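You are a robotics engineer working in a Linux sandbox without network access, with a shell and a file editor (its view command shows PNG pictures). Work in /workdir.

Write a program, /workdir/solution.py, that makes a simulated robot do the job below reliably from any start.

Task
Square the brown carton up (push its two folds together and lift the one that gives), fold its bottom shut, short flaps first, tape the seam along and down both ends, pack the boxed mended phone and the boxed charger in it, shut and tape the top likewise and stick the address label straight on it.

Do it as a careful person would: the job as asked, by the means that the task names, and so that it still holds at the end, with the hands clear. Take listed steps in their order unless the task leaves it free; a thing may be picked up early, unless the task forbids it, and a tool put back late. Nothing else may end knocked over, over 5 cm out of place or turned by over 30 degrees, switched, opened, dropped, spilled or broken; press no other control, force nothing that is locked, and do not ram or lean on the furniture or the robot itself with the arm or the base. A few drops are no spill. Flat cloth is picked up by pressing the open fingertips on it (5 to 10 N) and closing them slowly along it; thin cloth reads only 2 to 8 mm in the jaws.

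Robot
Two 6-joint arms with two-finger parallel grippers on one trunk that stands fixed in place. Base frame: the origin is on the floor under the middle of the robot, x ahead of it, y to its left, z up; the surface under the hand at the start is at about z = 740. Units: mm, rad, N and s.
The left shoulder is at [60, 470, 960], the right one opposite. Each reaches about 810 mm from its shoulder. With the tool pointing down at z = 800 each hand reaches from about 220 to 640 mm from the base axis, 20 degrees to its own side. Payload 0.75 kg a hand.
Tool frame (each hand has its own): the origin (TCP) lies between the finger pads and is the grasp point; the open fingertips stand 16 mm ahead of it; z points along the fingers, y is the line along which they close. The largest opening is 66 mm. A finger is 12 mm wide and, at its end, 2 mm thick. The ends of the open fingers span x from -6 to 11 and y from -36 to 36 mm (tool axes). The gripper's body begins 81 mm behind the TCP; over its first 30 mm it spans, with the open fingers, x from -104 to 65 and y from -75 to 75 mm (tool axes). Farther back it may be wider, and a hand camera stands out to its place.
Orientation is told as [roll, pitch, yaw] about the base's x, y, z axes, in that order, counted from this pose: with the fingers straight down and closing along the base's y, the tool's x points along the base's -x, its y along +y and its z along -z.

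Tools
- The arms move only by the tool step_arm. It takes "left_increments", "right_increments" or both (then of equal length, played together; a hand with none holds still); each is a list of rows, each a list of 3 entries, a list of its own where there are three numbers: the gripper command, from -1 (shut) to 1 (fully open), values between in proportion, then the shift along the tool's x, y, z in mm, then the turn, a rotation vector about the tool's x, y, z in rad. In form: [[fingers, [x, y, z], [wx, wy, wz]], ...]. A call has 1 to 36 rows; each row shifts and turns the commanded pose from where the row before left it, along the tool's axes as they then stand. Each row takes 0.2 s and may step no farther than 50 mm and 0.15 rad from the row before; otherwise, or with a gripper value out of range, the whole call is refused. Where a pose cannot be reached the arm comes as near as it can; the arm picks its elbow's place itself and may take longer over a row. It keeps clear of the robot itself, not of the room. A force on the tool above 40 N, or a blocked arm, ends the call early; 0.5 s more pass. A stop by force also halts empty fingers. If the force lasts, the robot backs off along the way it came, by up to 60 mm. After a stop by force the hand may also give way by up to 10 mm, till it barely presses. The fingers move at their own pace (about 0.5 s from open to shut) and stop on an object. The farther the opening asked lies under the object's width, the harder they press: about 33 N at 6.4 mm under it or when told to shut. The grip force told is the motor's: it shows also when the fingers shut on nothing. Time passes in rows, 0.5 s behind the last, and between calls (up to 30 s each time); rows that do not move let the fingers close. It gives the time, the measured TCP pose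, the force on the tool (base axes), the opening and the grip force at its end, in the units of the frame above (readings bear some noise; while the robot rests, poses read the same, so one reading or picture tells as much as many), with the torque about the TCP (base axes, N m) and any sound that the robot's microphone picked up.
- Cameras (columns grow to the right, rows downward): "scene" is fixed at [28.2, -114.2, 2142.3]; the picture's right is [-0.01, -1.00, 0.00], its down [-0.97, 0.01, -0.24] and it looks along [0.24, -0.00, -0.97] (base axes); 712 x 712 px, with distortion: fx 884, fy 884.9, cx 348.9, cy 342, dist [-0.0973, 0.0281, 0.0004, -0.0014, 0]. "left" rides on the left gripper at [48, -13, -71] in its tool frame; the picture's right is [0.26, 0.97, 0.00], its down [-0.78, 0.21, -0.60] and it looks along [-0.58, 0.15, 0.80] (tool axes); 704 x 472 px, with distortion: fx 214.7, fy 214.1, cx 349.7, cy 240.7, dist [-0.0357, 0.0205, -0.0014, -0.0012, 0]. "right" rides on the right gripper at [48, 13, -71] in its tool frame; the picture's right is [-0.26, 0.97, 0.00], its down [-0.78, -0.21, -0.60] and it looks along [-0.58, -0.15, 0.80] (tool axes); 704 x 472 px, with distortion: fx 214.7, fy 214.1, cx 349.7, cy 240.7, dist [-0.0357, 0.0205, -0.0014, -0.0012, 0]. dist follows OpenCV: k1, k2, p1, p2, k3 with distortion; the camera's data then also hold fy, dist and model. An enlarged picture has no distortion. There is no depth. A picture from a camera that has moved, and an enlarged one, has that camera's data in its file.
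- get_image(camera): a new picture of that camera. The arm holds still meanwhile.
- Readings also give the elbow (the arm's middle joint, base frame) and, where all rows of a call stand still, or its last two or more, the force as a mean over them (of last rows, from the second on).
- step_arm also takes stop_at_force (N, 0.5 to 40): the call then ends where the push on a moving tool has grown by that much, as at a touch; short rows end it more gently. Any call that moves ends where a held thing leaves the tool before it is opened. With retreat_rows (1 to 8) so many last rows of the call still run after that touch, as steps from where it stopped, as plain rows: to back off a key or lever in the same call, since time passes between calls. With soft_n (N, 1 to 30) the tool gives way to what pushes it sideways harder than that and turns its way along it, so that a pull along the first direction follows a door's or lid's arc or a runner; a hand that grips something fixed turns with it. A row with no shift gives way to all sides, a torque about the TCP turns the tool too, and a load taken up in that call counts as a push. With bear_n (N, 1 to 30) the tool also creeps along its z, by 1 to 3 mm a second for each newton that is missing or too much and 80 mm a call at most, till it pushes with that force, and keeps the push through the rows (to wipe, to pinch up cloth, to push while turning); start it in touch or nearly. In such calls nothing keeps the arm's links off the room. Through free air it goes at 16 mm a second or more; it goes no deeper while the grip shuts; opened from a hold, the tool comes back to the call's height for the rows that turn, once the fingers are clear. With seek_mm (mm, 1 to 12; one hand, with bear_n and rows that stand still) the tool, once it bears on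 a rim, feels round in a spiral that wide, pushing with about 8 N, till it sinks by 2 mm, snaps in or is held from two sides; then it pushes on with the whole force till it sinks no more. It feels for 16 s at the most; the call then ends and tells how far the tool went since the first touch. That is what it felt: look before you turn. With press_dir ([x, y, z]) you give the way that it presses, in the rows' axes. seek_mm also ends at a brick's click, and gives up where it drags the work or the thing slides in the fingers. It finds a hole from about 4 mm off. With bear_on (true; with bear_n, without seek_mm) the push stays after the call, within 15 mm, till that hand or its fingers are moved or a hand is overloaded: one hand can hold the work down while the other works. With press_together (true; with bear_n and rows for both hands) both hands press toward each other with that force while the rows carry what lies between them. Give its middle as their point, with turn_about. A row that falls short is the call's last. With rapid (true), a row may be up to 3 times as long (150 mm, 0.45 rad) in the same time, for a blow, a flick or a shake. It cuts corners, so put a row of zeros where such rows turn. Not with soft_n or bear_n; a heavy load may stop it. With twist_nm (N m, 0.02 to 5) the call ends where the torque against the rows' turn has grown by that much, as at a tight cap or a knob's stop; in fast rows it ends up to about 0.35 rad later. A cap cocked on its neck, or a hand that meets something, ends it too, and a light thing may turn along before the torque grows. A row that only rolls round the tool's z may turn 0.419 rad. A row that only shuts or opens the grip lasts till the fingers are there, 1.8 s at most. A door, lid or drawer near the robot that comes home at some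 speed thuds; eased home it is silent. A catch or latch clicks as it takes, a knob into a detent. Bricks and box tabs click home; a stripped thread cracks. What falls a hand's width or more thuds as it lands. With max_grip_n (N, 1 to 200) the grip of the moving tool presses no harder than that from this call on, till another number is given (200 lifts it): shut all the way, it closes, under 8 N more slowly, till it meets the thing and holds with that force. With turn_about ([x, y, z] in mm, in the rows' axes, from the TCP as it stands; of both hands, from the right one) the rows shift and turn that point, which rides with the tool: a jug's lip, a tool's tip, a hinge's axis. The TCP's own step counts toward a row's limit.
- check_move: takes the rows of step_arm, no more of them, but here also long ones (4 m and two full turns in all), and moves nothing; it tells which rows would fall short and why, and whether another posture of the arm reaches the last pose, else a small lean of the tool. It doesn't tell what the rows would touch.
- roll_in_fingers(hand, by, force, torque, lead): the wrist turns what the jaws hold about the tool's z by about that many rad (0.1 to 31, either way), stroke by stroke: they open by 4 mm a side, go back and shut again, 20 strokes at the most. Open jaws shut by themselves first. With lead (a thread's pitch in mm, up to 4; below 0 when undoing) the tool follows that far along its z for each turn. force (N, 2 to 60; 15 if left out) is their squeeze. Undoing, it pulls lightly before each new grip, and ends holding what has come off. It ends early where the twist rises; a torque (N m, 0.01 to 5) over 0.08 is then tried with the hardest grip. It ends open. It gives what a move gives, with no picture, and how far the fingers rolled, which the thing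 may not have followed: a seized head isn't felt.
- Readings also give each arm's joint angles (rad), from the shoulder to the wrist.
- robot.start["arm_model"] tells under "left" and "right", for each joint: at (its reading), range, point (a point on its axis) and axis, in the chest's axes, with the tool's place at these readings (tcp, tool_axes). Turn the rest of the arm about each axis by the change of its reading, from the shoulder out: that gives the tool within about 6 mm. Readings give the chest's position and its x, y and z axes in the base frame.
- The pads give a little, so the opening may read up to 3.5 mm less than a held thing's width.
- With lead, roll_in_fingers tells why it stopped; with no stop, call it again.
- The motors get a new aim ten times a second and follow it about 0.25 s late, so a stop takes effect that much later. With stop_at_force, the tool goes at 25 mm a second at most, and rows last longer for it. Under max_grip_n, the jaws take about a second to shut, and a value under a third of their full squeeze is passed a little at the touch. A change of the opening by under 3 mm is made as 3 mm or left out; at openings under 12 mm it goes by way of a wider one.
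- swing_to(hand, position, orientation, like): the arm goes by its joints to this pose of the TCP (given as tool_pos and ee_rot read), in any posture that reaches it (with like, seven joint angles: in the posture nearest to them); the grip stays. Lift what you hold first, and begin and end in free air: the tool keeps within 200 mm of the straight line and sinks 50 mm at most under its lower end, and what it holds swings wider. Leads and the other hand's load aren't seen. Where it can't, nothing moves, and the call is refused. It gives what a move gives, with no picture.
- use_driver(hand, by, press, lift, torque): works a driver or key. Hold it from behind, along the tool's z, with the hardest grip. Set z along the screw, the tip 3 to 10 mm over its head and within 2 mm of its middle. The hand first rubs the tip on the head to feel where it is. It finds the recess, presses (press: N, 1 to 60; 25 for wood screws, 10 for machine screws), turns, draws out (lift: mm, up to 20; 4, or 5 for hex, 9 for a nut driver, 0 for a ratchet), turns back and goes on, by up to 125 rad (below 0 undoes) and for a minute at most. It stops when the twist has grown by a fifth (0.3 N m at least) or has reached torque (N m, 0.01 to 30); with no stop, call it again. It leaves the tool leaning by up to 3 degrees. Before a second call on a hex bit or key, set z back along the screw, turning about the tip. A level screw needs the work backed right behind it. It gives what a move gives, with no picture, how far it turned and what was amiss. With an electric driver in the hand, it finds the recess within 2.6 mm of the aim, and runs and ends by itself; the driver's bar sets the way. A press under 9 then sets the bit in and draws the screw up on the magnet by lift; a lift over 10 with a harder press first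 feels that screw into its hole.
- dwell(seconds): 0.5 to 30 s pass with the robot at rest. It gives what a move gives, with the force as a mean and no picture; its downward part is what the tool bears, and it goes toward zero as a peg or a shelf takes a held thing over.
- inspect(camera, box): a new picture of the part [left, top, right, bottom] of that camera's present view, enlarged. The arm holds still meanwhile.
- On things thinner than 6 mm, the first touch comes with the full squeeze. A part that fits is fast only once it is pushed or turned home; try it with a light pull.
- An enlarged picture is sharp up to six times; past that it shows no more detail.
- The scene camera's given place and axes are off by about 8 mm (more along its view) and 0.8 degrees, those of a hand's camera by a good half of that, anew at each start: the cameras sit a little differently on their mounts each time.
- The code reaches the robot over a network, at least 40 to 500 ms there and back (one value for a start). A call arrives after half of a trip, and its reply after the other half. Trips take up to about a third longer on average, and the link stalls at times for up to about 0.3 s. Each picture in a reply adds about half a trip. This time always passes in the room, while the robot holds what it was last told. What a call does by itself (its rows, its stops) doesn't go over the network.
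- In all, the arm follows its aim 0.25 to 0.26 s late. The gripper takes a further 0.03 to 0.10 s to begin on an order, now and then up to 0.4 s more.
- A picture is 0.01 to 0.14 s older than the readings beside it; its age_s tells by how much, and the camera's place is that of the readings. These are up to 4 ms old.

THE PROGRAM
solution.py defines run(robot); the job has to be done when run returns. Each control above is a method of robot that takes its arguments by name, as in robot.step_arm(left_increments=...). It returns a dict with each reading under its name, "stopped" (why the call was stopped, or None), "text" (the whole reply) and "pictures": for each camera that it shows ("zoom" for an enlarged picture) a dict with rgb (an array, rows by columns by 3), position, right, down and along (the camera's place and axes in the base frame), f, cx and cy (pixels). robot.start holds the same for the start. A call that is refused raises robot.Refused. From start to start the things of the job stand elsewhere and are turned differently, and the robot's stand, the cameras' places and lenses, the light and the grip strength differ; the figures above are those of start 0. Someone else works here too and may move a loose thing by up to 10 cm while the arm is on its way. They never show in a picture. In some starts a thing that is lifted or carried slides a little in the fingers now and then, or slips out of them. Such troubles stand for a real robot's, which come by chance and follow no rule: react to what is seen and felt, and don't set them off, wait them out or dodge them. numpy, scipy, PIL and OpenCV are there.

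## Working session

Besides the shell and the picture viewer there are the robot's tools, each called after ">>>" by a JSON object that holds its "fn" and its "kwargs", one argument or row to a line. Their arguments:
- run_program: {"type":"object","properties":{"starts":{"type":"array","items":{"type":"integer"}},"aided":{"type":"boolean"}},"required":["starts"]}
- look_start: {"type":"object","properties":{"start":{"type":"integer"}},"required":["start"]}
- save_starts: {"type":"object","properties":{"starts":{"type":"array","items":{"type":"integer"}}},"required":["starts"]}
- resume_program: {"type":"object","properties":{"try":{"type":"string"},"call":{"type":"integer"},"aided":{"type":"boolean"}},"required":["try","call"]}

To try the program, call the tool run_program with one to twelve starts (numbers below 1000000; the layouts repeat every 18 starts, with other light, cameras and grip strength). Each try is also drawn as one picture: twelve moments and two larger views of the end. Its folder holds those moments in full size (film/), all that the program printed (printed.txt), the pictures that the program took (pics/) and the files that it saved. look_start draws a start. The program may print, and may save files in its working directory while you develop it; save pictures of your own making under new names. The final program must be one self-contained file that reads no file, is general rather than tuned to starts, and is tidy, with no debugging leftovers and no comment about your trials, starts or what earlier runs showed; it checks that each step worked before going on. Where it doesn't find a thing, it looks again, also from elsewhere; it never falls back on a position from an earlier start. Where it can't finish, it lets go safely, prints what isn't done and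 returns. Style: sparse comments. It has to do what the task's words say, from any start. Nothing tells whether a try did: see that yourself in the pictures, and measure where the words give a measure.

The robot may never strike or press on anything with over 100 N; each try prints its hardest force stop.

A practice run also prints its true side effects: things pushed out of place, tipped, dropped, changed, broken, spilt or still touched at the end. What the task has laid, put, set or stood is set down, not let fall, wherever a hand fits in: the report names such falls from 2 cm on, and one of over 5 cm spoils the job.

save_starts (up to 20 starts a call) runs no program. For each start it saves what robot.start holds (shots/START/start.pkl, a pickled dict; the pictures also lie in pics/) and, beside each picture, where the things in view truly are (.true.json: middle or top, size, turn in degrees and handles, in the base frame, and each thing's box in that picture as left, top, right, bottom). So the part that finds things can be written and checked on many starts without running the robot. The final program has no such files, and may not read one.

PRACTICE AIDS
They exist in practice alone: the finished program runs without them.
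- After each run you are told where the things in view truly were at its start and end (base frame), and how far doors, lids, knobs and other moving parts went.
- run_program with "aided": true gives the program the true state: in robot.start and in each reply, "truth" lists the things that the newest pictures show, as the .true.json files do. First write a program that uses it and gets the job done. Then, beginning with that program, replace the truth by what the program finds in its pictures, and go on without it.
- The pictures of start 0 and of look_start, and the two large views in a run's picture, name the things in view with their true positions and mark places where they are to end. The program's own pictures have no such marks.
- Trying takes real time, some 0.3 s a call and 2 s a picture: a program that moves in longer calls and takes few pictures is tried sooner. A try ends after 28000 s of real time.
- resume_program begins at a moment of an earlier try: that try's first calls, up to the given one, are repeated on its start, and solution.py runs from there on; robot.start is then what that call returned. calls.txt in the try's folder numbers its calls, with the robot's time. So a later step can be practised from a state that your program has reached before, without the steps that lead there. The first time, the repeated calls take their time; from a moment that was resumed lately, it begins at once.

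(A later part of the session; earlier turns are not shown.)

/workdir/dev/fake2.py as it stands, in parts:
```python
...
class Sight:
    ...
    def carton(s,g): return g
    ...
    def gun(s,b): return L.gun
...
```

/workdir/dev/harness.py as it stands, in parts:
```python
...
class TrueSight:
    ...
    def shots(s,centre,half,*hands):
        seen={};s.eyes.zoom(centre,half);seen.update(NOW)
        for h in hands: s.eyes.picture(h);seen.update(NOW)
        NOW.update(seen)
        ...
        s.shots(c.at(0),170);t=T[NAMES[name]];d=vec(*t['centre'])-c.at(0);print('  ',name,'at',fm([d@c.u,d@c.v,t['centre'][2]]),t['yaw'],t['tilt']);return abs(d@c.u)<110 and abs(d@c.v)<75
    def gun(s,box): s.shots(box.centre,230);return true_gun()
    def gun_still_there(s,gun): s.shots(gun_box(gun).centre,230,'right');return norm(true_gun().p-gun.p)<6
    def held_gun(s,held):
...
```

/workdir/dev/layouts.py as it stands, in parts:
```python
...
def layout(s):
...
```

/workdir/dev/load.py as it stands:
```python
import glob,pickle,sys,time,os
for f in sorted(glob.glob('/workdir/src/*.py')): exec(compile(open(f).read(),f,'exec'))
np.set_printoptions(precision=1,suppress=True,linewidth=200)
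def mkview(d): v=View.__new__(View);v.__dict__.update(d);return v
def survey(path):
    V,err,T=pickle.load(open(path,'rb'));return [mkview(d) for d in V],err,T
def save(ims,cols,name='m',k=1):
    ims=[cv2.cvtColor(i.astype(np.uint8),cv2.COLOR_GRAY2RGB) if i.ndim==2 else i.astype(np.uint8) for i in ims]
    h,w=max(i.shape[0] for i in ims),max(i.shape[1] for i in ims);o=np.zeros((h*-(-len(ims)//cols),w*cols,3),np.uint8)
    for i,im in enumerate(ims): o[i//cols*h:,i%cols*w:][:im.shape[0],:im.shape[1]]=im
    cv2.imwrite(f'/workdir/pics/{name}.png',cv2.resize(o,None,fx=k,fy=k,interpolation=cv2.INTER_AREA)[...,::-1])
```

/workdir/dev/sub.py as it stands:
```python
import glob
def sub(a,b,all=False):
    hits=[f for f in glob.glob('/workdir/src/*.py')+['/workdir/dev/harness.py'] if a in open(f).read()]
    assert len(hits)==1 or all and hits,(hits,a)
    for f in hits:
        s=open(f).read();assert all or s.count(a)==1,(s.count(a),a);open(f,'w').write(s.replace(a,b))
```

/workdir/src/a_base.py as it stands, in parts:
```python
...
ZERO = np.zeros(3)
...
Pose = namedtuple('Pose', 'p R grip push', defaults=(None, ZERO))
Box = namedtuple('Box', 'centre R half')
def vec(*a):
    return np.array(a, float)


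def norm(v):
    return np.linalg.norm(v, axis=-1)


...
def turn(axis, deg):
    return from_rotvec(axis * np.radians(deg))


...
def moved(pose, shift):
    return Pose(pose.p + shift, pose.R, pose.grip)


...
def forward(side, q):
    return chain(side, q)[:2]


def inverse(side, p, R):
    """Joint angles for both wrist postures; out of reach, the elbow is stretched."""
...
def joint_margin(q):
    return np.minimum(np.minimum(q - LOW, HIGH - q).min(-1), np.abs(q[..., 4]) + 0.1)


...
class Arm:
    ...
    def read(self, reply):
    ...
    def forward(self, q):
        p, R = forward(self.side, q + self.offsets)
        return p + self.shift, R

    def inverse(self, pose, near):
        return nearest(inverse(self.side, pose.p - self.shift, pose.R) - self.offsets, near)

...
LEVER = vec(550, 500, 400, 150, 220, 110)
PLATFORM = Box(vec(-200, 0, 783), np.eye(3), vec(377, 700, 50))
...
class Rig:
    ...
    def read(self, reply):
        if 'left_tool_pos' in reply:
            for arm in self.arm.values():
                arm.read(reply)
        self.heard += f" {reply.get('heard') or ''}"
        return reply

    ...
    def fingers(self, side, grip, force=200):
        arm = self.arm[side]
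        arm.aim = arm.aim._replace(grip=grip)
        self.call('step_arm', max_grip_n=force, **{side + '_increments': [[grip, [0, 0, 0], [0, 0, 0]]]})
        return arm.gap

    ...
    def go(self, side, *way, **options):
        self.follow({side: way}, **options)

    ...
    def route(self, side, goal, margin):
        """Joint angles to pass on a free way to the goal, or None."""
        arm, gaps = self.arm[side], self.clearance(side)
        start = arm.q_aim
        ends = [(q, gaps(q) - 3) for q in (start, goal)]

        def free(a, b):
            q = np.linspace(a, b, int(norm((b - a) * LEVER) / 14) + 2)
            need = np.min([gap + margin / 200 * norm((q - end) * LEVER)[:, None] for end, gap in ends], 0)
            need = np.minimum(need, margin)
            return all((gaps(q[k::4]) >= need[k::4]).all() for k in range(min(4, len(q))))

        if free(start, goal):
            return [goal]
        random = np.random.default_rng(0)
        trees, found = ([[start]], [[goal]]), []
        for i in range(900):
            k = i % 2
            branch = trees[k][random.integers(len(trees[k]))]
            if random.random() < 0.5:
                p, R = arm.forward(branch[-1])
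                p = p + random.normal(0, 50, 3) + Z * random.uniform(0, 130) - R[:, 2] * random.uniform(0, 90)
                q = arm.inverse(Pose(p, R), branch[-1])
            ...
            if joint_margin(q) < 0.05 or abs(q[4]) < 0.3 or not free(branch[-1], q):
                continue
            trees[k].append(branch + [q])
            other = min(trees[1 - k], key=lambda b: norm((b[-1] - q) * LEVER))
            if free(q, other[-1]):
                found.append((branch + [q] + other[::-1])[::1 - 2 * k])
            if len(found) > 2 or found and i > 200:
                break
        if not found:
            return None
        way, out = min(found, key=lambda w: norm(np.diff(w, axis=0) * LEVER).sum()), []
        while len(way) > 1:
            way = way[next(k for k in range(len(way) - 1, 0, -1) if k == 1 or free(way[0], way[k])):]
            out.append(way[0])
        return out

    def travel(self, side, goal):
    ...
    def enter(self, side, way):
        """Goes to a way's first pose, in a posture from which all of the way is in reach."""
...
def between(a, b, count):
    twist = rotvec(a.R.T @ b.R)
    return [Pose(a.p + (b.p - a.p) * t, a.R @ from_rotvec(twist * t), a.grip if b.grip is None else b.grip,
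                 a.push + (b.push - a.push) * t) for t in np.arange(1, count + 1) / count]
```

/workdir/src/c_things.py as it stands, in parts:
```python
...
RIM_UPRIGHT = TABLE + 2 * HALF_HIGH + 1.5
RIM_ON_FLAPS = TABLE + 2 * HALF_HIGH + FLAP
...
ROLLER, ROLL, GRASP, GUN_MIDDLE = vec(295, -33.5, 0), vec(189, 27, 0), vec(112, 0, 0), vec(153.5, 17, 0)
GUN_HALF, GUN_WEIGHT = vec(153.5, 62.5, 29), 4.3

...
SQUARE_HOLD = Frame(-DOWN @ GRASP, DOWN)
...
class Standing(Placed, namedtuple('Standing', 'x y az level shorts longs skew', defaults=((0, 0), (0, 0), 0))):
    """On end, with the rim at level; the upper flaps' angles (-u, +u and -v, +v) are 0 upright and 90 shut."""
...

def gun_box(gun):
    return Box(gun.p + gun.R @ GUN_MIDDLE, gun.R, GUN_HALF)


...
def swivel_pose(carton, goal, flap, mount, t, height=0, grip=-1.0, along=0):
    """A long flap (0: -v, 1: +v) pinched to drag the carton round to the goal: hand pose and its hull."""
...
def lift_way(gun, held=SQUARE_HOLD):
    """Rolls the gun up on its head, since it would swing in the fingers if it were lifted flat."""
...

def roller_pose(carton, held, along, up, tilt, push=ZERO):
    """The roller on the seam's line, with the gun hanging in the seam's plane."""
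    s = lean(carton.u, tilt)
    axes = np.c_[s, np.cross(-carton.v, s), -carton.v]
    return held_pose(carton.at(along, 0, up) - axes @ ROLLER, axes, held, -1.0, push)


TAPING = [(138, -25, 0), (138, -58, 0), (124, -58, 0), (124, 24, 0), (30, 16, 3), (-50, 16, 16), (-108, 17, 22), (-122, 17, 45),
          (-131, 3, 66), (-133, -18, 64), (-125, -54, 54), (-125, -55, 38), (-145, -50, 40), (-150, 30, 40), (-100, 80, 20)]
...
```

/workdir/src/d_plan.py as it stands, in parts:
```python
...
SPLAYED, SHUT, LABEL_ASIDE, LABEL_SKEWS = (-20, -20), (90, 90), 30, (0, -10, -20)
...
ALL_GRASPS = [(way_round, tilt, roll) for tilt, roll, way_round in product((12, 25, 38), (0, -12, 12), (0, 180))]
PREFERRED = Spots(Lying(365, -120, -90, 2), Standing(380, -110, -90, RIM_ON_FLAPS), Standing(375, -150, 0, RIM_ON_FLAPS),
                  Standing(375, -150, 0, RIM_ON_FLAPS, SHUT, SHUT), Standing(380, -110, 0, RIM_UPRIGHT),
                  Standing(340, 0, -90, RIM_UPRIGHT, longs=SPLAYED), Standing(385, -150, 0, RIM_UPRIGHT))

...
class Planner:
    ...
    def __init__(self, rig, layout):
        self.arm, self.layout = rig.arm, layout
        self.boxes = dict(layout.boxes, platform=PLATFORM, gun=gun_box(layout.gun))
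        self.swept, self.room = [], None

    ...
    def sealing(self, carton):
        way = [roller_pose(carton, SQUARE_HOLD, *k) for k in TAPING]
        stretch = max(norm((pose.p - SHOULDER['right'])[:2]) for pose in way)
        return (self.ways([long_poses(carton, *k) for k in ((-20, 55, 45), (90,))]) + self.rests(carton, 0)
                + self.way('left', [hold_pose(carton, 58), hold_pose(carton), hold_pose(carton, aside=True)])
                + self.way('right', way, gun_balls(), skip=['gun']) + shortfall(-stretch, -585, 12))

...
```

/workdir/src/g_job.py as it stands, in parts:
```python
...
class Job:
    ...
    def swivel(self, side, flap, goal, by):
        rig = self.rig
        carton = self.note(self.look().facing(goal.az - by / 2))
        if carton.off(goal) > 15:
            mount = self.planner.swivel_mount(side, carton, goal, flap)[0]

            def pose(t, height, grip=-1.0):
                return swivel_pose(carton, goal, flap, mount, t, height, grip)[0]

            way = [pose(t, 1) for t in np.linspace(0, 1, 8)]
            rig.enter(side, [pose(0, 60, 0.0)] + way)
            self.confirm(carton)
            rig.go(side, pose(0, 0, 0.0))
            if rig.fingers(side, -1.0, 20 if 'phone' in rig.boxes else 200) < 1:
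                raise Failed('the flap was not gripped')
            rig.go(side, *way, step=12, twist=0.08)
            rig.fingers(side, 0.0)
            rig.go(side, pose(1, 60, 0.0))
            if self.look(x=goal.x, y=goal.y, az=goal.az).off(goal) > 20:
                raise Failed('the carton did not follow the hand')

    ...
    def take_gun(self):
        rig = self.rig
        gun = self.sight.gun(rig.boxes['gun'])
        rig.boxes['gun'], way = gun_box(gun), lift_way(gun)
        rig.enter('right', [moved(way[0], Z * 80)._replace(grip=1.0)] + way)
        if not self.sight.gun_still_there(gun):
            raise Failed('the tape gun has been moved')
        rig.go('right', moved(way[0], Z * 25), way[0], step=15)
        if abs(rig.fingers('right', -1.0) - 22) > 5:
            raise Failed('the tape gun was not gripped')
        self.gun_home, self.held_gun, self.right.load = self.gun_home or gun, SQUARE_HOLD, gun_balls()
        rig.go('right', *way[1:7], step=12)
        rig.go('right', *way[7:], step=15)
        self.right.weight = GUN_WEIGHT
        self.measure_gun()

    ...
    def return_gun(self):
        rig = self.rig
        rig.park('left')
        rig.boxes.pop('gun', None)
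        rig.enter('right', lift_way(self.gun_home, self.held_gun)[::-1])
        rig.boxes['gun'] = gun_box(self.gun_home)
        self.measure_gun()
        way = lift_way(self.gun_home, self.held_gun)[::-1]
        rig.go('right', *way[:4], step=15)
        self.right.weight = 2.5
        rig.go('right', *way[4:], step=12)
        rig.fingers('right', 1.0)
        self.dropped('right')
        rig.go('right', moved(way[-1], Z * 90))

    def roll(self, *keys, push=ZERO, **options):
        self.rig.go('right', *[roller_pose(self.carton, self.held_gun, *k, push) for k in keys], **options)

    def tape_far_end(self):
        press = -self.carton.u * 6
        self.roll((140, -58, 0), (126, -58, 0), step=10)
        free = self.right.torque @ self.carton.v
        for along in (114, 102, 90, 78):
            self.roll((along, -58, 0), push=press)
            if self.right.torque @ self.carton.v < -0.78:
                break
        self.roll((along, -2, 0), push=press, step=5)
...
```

```bash
cd /workdir; python3 - <<'E'
exec(open('/workdir/dev/sub.py').read())
sub('''def gun_box(gun):
    return Box(gun.p + gun.R @ GUN_MIDDLE, gun.R, GUN_HALF)
''','''def gun_boxes(gun):
    return {'gun': Box(gun.p + gun.R @ vec(153.5, -15, 0), gun.R, vec(153.5, 31, 29)),
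            'roll': Box(gun.p + gun.R @ ROLL, gun.R, vec(48, 53, 29))}
''')
sub("GUN_HALF, GUN_WEIGHT = vec(153.5, 62.5, 29), 4.3","GUN_WEIGHT = 4.3")
sub("platform=PLATFORM, gun=gun_box(layout.gun))","platform=PLATFORM, **gun_boxes(layout.gun))")
sub("skip=['gun']","skip=('gun', 'roll')")
sub('''        gun = self.sight.gun(rig.boxes['gun'])
        rig.boxes['gun'], way = gun_box(gun), lift_way(gun)
''','''        gun = self.sight.gun(rig.boxes['roll'].centre)
        rig.boxes.update(gun_boxes(gun))
        way = lift_way(gun)
''')
sub('''        rig.boxes.pop('gun', None)
        rig.enter('right', lift_way(self.gun_home, self.held_gun)[::-1])
        rig.boxes['gun'] = gun_box(self.gun_home)
''','''        rig.boxes.update(gun_boxes(self.gun_home))
        rig.enter('right', lift_way(self.gun_home, self.held_gun)[::-1])
''')
sub("def gun(s,box): s.shots(box.centre,230)","def gun(s,c): s.shots(c,230)")
sub("s.shots(gun_box(gun).centre,230,'right')","s.shots(gun.p+gun.R@GUN_MIDDLE,230,'right')")
# natural routes
sub('''        if free(start, goal):
            return [goal]
''','''        for rise in (0, 40, 90, 140):
            poses = between(*[Pose(*arm.forward(q)) for q in (start, goal)], 4)
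            way = [arm.inverse(moved(pose, Z * rise), start + (goal - start) * t)
                   for pose, t in zip([Pose(*arm.forward(start))] + poses, np.linspace(0, 1, 5))]
            way = [start] + way * (rise > 0) + [goal]
            if (not rise or joint_margin(np.array(way[1:-1])).min() > 0.05) and all(map(free, way, way[1:])):
                return shortened(way)
''')
sub('''        if not found:
            return None
        way, out = min(found, key=lambda w: norm(np.diff(w, axis=0) * LEVER).sum()), []
        while len(way) > 1:
            way = way[next(k for k in range(len(way) - 1, 0, -1) if k == 1 or free(way[0], way[k])):]
            out.append(way[0])
        return out
''','''        return found and shortened(min(found, key=lambda w: norm(np.diff(w, axis=0) * LEVER).sum()))
''')
sub('''        for rise in (0, 40, 90, 140):''','''        def shortened(way):
            k = next(k for k in range(len(way) - 1, 0, -1) if k == 1 or free(way[0], way[k]))
            return [way[k]] + (shortened(way[k:]) if k < len(way) - 1 else [])

        for rise in (0, 40, 90, 140):''')
sub("Joint angles to pass on a free way to the goal, or None.","Joint angles to pass on a free way to the goal, if there is one.")
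# unskew
sub('''            def pose(t, height, grip=-1.0):
                return swivel_pose(carton, goal, flap, mount, t, height, grip)[0]
''','''            def pose(t, height, grip=-1.0, along=0):
                return swivel_pose(carton, goal, flap, mount, t, height, grip, along)[0]
''')
sub('''            rig.fingers(side, 0.0)
            rig.go(side, pose(1, 60, 0.0))''','''            if side == 'right':  # the drag skews the untaped walls: go through their play and halfway back
                rig.go(side, pose(1, 1, along=16), step=4)
                rig.go(side, pose(1, 1, along=9), step=2)
            rig.fingers(side, 0.0)
            rig.go(side, moved(rig.arm[side].aim, -rig.arm[side].aim.R[:, 2] * 60))''')
# near leg yaw
sub('''    def roll(self, *keys, push=ZERO, **options):
        self.rig.go('right', *[roller_pose(self.carton, self.held_gun, *k, push) for k in keys], **options)
''','''    def roll(self, *keys, push=ZERO, **options):
        self.rig.go('right', *[self.roller_pose(key, push) for key in keys], **options)

    def roller_pose(self, key, push):
        """Where the forearm would reach its stop, the gun is turned a little off the seam."""
        for yaw in range(9):
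            pose = roller_pose(self.carton, self.held_gun, *key, push, yaw)
            if joint_margin(self.right.inverse(pose, self.right.q_aim)) > 0.04:
                break
        return pose
''')
sub("def roller_pose(carton, held, along, up, tilt, push=ZERO):","def roller_pose(carton, held, along, up, tilt, push=ZERO, yaw=0):")
sub("axes = np.c_[s, np.cross(-carton.v, s), -carton.v]","axes = turn(Z, yaw) @ np.c_[s, np.cross(-carton.v, s), -carton.v]")
sub("Standing(375, -150, 0, RIM_ON_FLAPS),","Standing(375, -150, 2, RIM_ON_FLAPS),")
sub("Standing(375, -150, 0, RIM_ON_FLAPS, SHUT, SHUT)","Standing(375, -150, 2, RIM_ON_FLAPS, SHUT, SHUT)")
sub("Standing(385, -150, 0, RIM_UPRIGHT))","Standing(385, -150, 1, RIM_UPRIGHT))")
sub("        way = [roller_pose(carton, SQUARE_HOLD, *k) for k in TAPING]\n","        way = [roller_pose(carton, SQUARE_HOLD, *k, yaw=-1) for k in TAPING]\n")
E
python3 -W ignore dev/fake2.py 2 3 4 6 7 8 9 11 13 > /tmp/f1.txt & python3 -W ignore dev/fake2.py 0 1 5 10 12 14 15 16 17 > /tmp/f2.txt; wait; cat /tmp/f1.txt /tmp/f2.txt; python3 dev/layouts.py 2 13 7 10 16
```

```text
2 1072s 449c cpu8 
3 1051s 435c cpu9 
4 1034s 428c cpu10 
6 1052s 441c cpu12 
7 1044s 437c cpu9 
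8 1047s 438c cpu11 
9 1040s 436c cpu10 
11 1025s 429c cpu9 
13 121s 56c cpu7  FAILED 2 the right arm cannot reach [335.  10. 904.] rows:321<play:335<follow:367<go:370<raise_walls:234<square_up:249
0 1046s 436c cpu8 
1 1047s 438c cpu9 
5 1052s 440c cpu11 
10 1051s 441c cpu11  [16 rleaf -4 tape_far_end:395] [16 rplat 3 tape_near_end:418] [17 lplat -6 label:483]
12 1065s 441c cpu17 
14 1079s 454c cpu13 
15 1063s 440c cpu12 
16 1078s 446c cpu13  [1 lfeed -11 make_room:192] [8 rroll 1 carry:261] [17 lplat -10 take_label:457]
17 1065s 445c cpu10 
 2 g[ 394 -371] 325,-10,-90 440,-80,-90 375,-140,2 315,-80,-0 390,30,-2 340,0,-90 405,-160,-2 |0 0 0 0 0 4 0 0 0 0 2 c[420 300]0 p[285 315]0 6s
13 g[ 344 -371] 335,40,-90 400,-110,-90 375,-140,2 375,-10,2 380,-10,2 340,0,-90 395,-160,-2 |0 0 0 0 0 6 4 0 0 0 3 c[405 345]0 p[270 345]0 6s
 7 g[ 444 -521] 365,-130,-90 380,-110,-90 375,-150,2 375,-150,2 400,-130,2 360,0,-90 405,-160,-2 |0 0 0 0 0 0 1 1 0 1 2 c[465 195]-30 p[330 210]30 6s
10 g[ 344 -521] 355,-100,-88 330,-110,-90 375,-150,2 375,-150,2 360,-110,8 320,-30,-88 365,-170,1 |1 0 0 0 0 0 2 3 2 2 22 c[390 180]-30 p[270 210]30 7s
16 g[ 344 -421] 325,-20,-88 440,-70,-98 375,-140,2 335,-70,2 340,-70,8 370,10,-92 405,-160,-2 |3 1 0 0 0 4 10 0 0 0 11 c[525 345]-60 p[270 285]0 9s
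```

```bash
cd /workdir && ls && ls src dev && wc -l src/* dev/*.py && cat b.sh
```

```text
__pycache__
b.sh
dev
mont.py
pics
runs
shots
solution.py
src
start0
dev:
cal.py
design.py
e1.py
e10.py
e11.py
e12.py
e13.py
e14.py
e15.py
e16.py
e17.py
e18.py
e19.py
e2.py
e3.py
e4.py
e5.py
e6.py
e7.py
e8.py
e9.py
fake.py
fake2.py
fit1.py
fit2.py
fit3.py
fit4.py
fit5.py
geo.py
geo2.py
h.py
harness.py
known.py
lay.py
layouts.py
lib0.py
lib1.py
load.py
off.py
plan.py
s1.py
s2.py
s3.py
s4.py
s5.py
s6.py
s7.py
s8.py
sub.py
survey.py
t_cal.py
t_cal2.py

src:
a_base.py
b_cal.py
c_things.py
d_plan.py
g_job.py
   481 src/a_base.py
   165 src/b_cal.py
   265 src/c_things.py
   188 src/d_plan.py
   502 src/g_job.py
    71 dev/cal.py
    57 dev/design.py
    30 dev/e1.py
    18 dev/e10.py
     9 dev/e11.py
    32 dev/e12.py
    61 dev/e13.py
    13 dev/e14.py
    24 dev/e15.py
    28 dev/e16.py
    42 dev/e17.py
    45 dev/e18.py
    15 dev/e19.py
    34 dev/e2.py
    22 dev/e3.py
    37 dev/e4.py
    12 dev/e5.py
    16 dev/e6.py
    25 dev/e7.py
    21 dev/e8.py
    30 dev/e9.py
    69 dev/fake.py
    56 dev/fake2.py
    30 dev/fit1.py
    25 dev/fit2.py
    29 dev/fit3.py
    28 dev/fit4.py
    21 dev/fit5.py
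    21 dev/geo.py
    27 dev/geo2.py
    24 dev/h.py
   165 dev/harness.py
     5 dev/known.py
    25 dev/lay.py
    30 dev/layouts.py
    38 dev/lib0.py
   175 dev/lib1.py
    11 dev/load.py
     8 dev/off.py
    69 dev/plan.py
    59 dev/s1.py
    24 dev/s2.py
    49 dev/s3.py
    42 dev/s4.py
    40 dev/s5.py
    27 dev/s6.py
    36 dev/s7.py
    43 dev/s8.py
     6 dev/sub.py
    19 dev/survey.py
    14 dev/t_cal.py
    54 dev/t_cal2.py
  3512 total
#!/bin/bash
# ./b.sh [-r RUN STEP] [python assignments]   builds the practice program
cd /workdir; R="RESUME=None"
if [ "$1" = -r ]; then
  f=$(find runs/$2* -name "mark_$3.pkl" | head -1)
  R=$(python3 -c "
import base64,pickle,sys,zlib
b=open('$f','rb').read();print('RESUME=%r'%base64.b64encode(zlib.compress(b)));print('$f call',pickle.loads(b)[1],file=sys.stderr)")
  shift 3
fi
(cat src/*.py dev/harness.py; echo "$R"; echo "TRUTH=True;UNTIL=99;SHOW=(2,5,7,10,14,16)"; for a in "$@"; do echo "$a"; done) > solution.py; python3 -m py_compile solution.py; date
```

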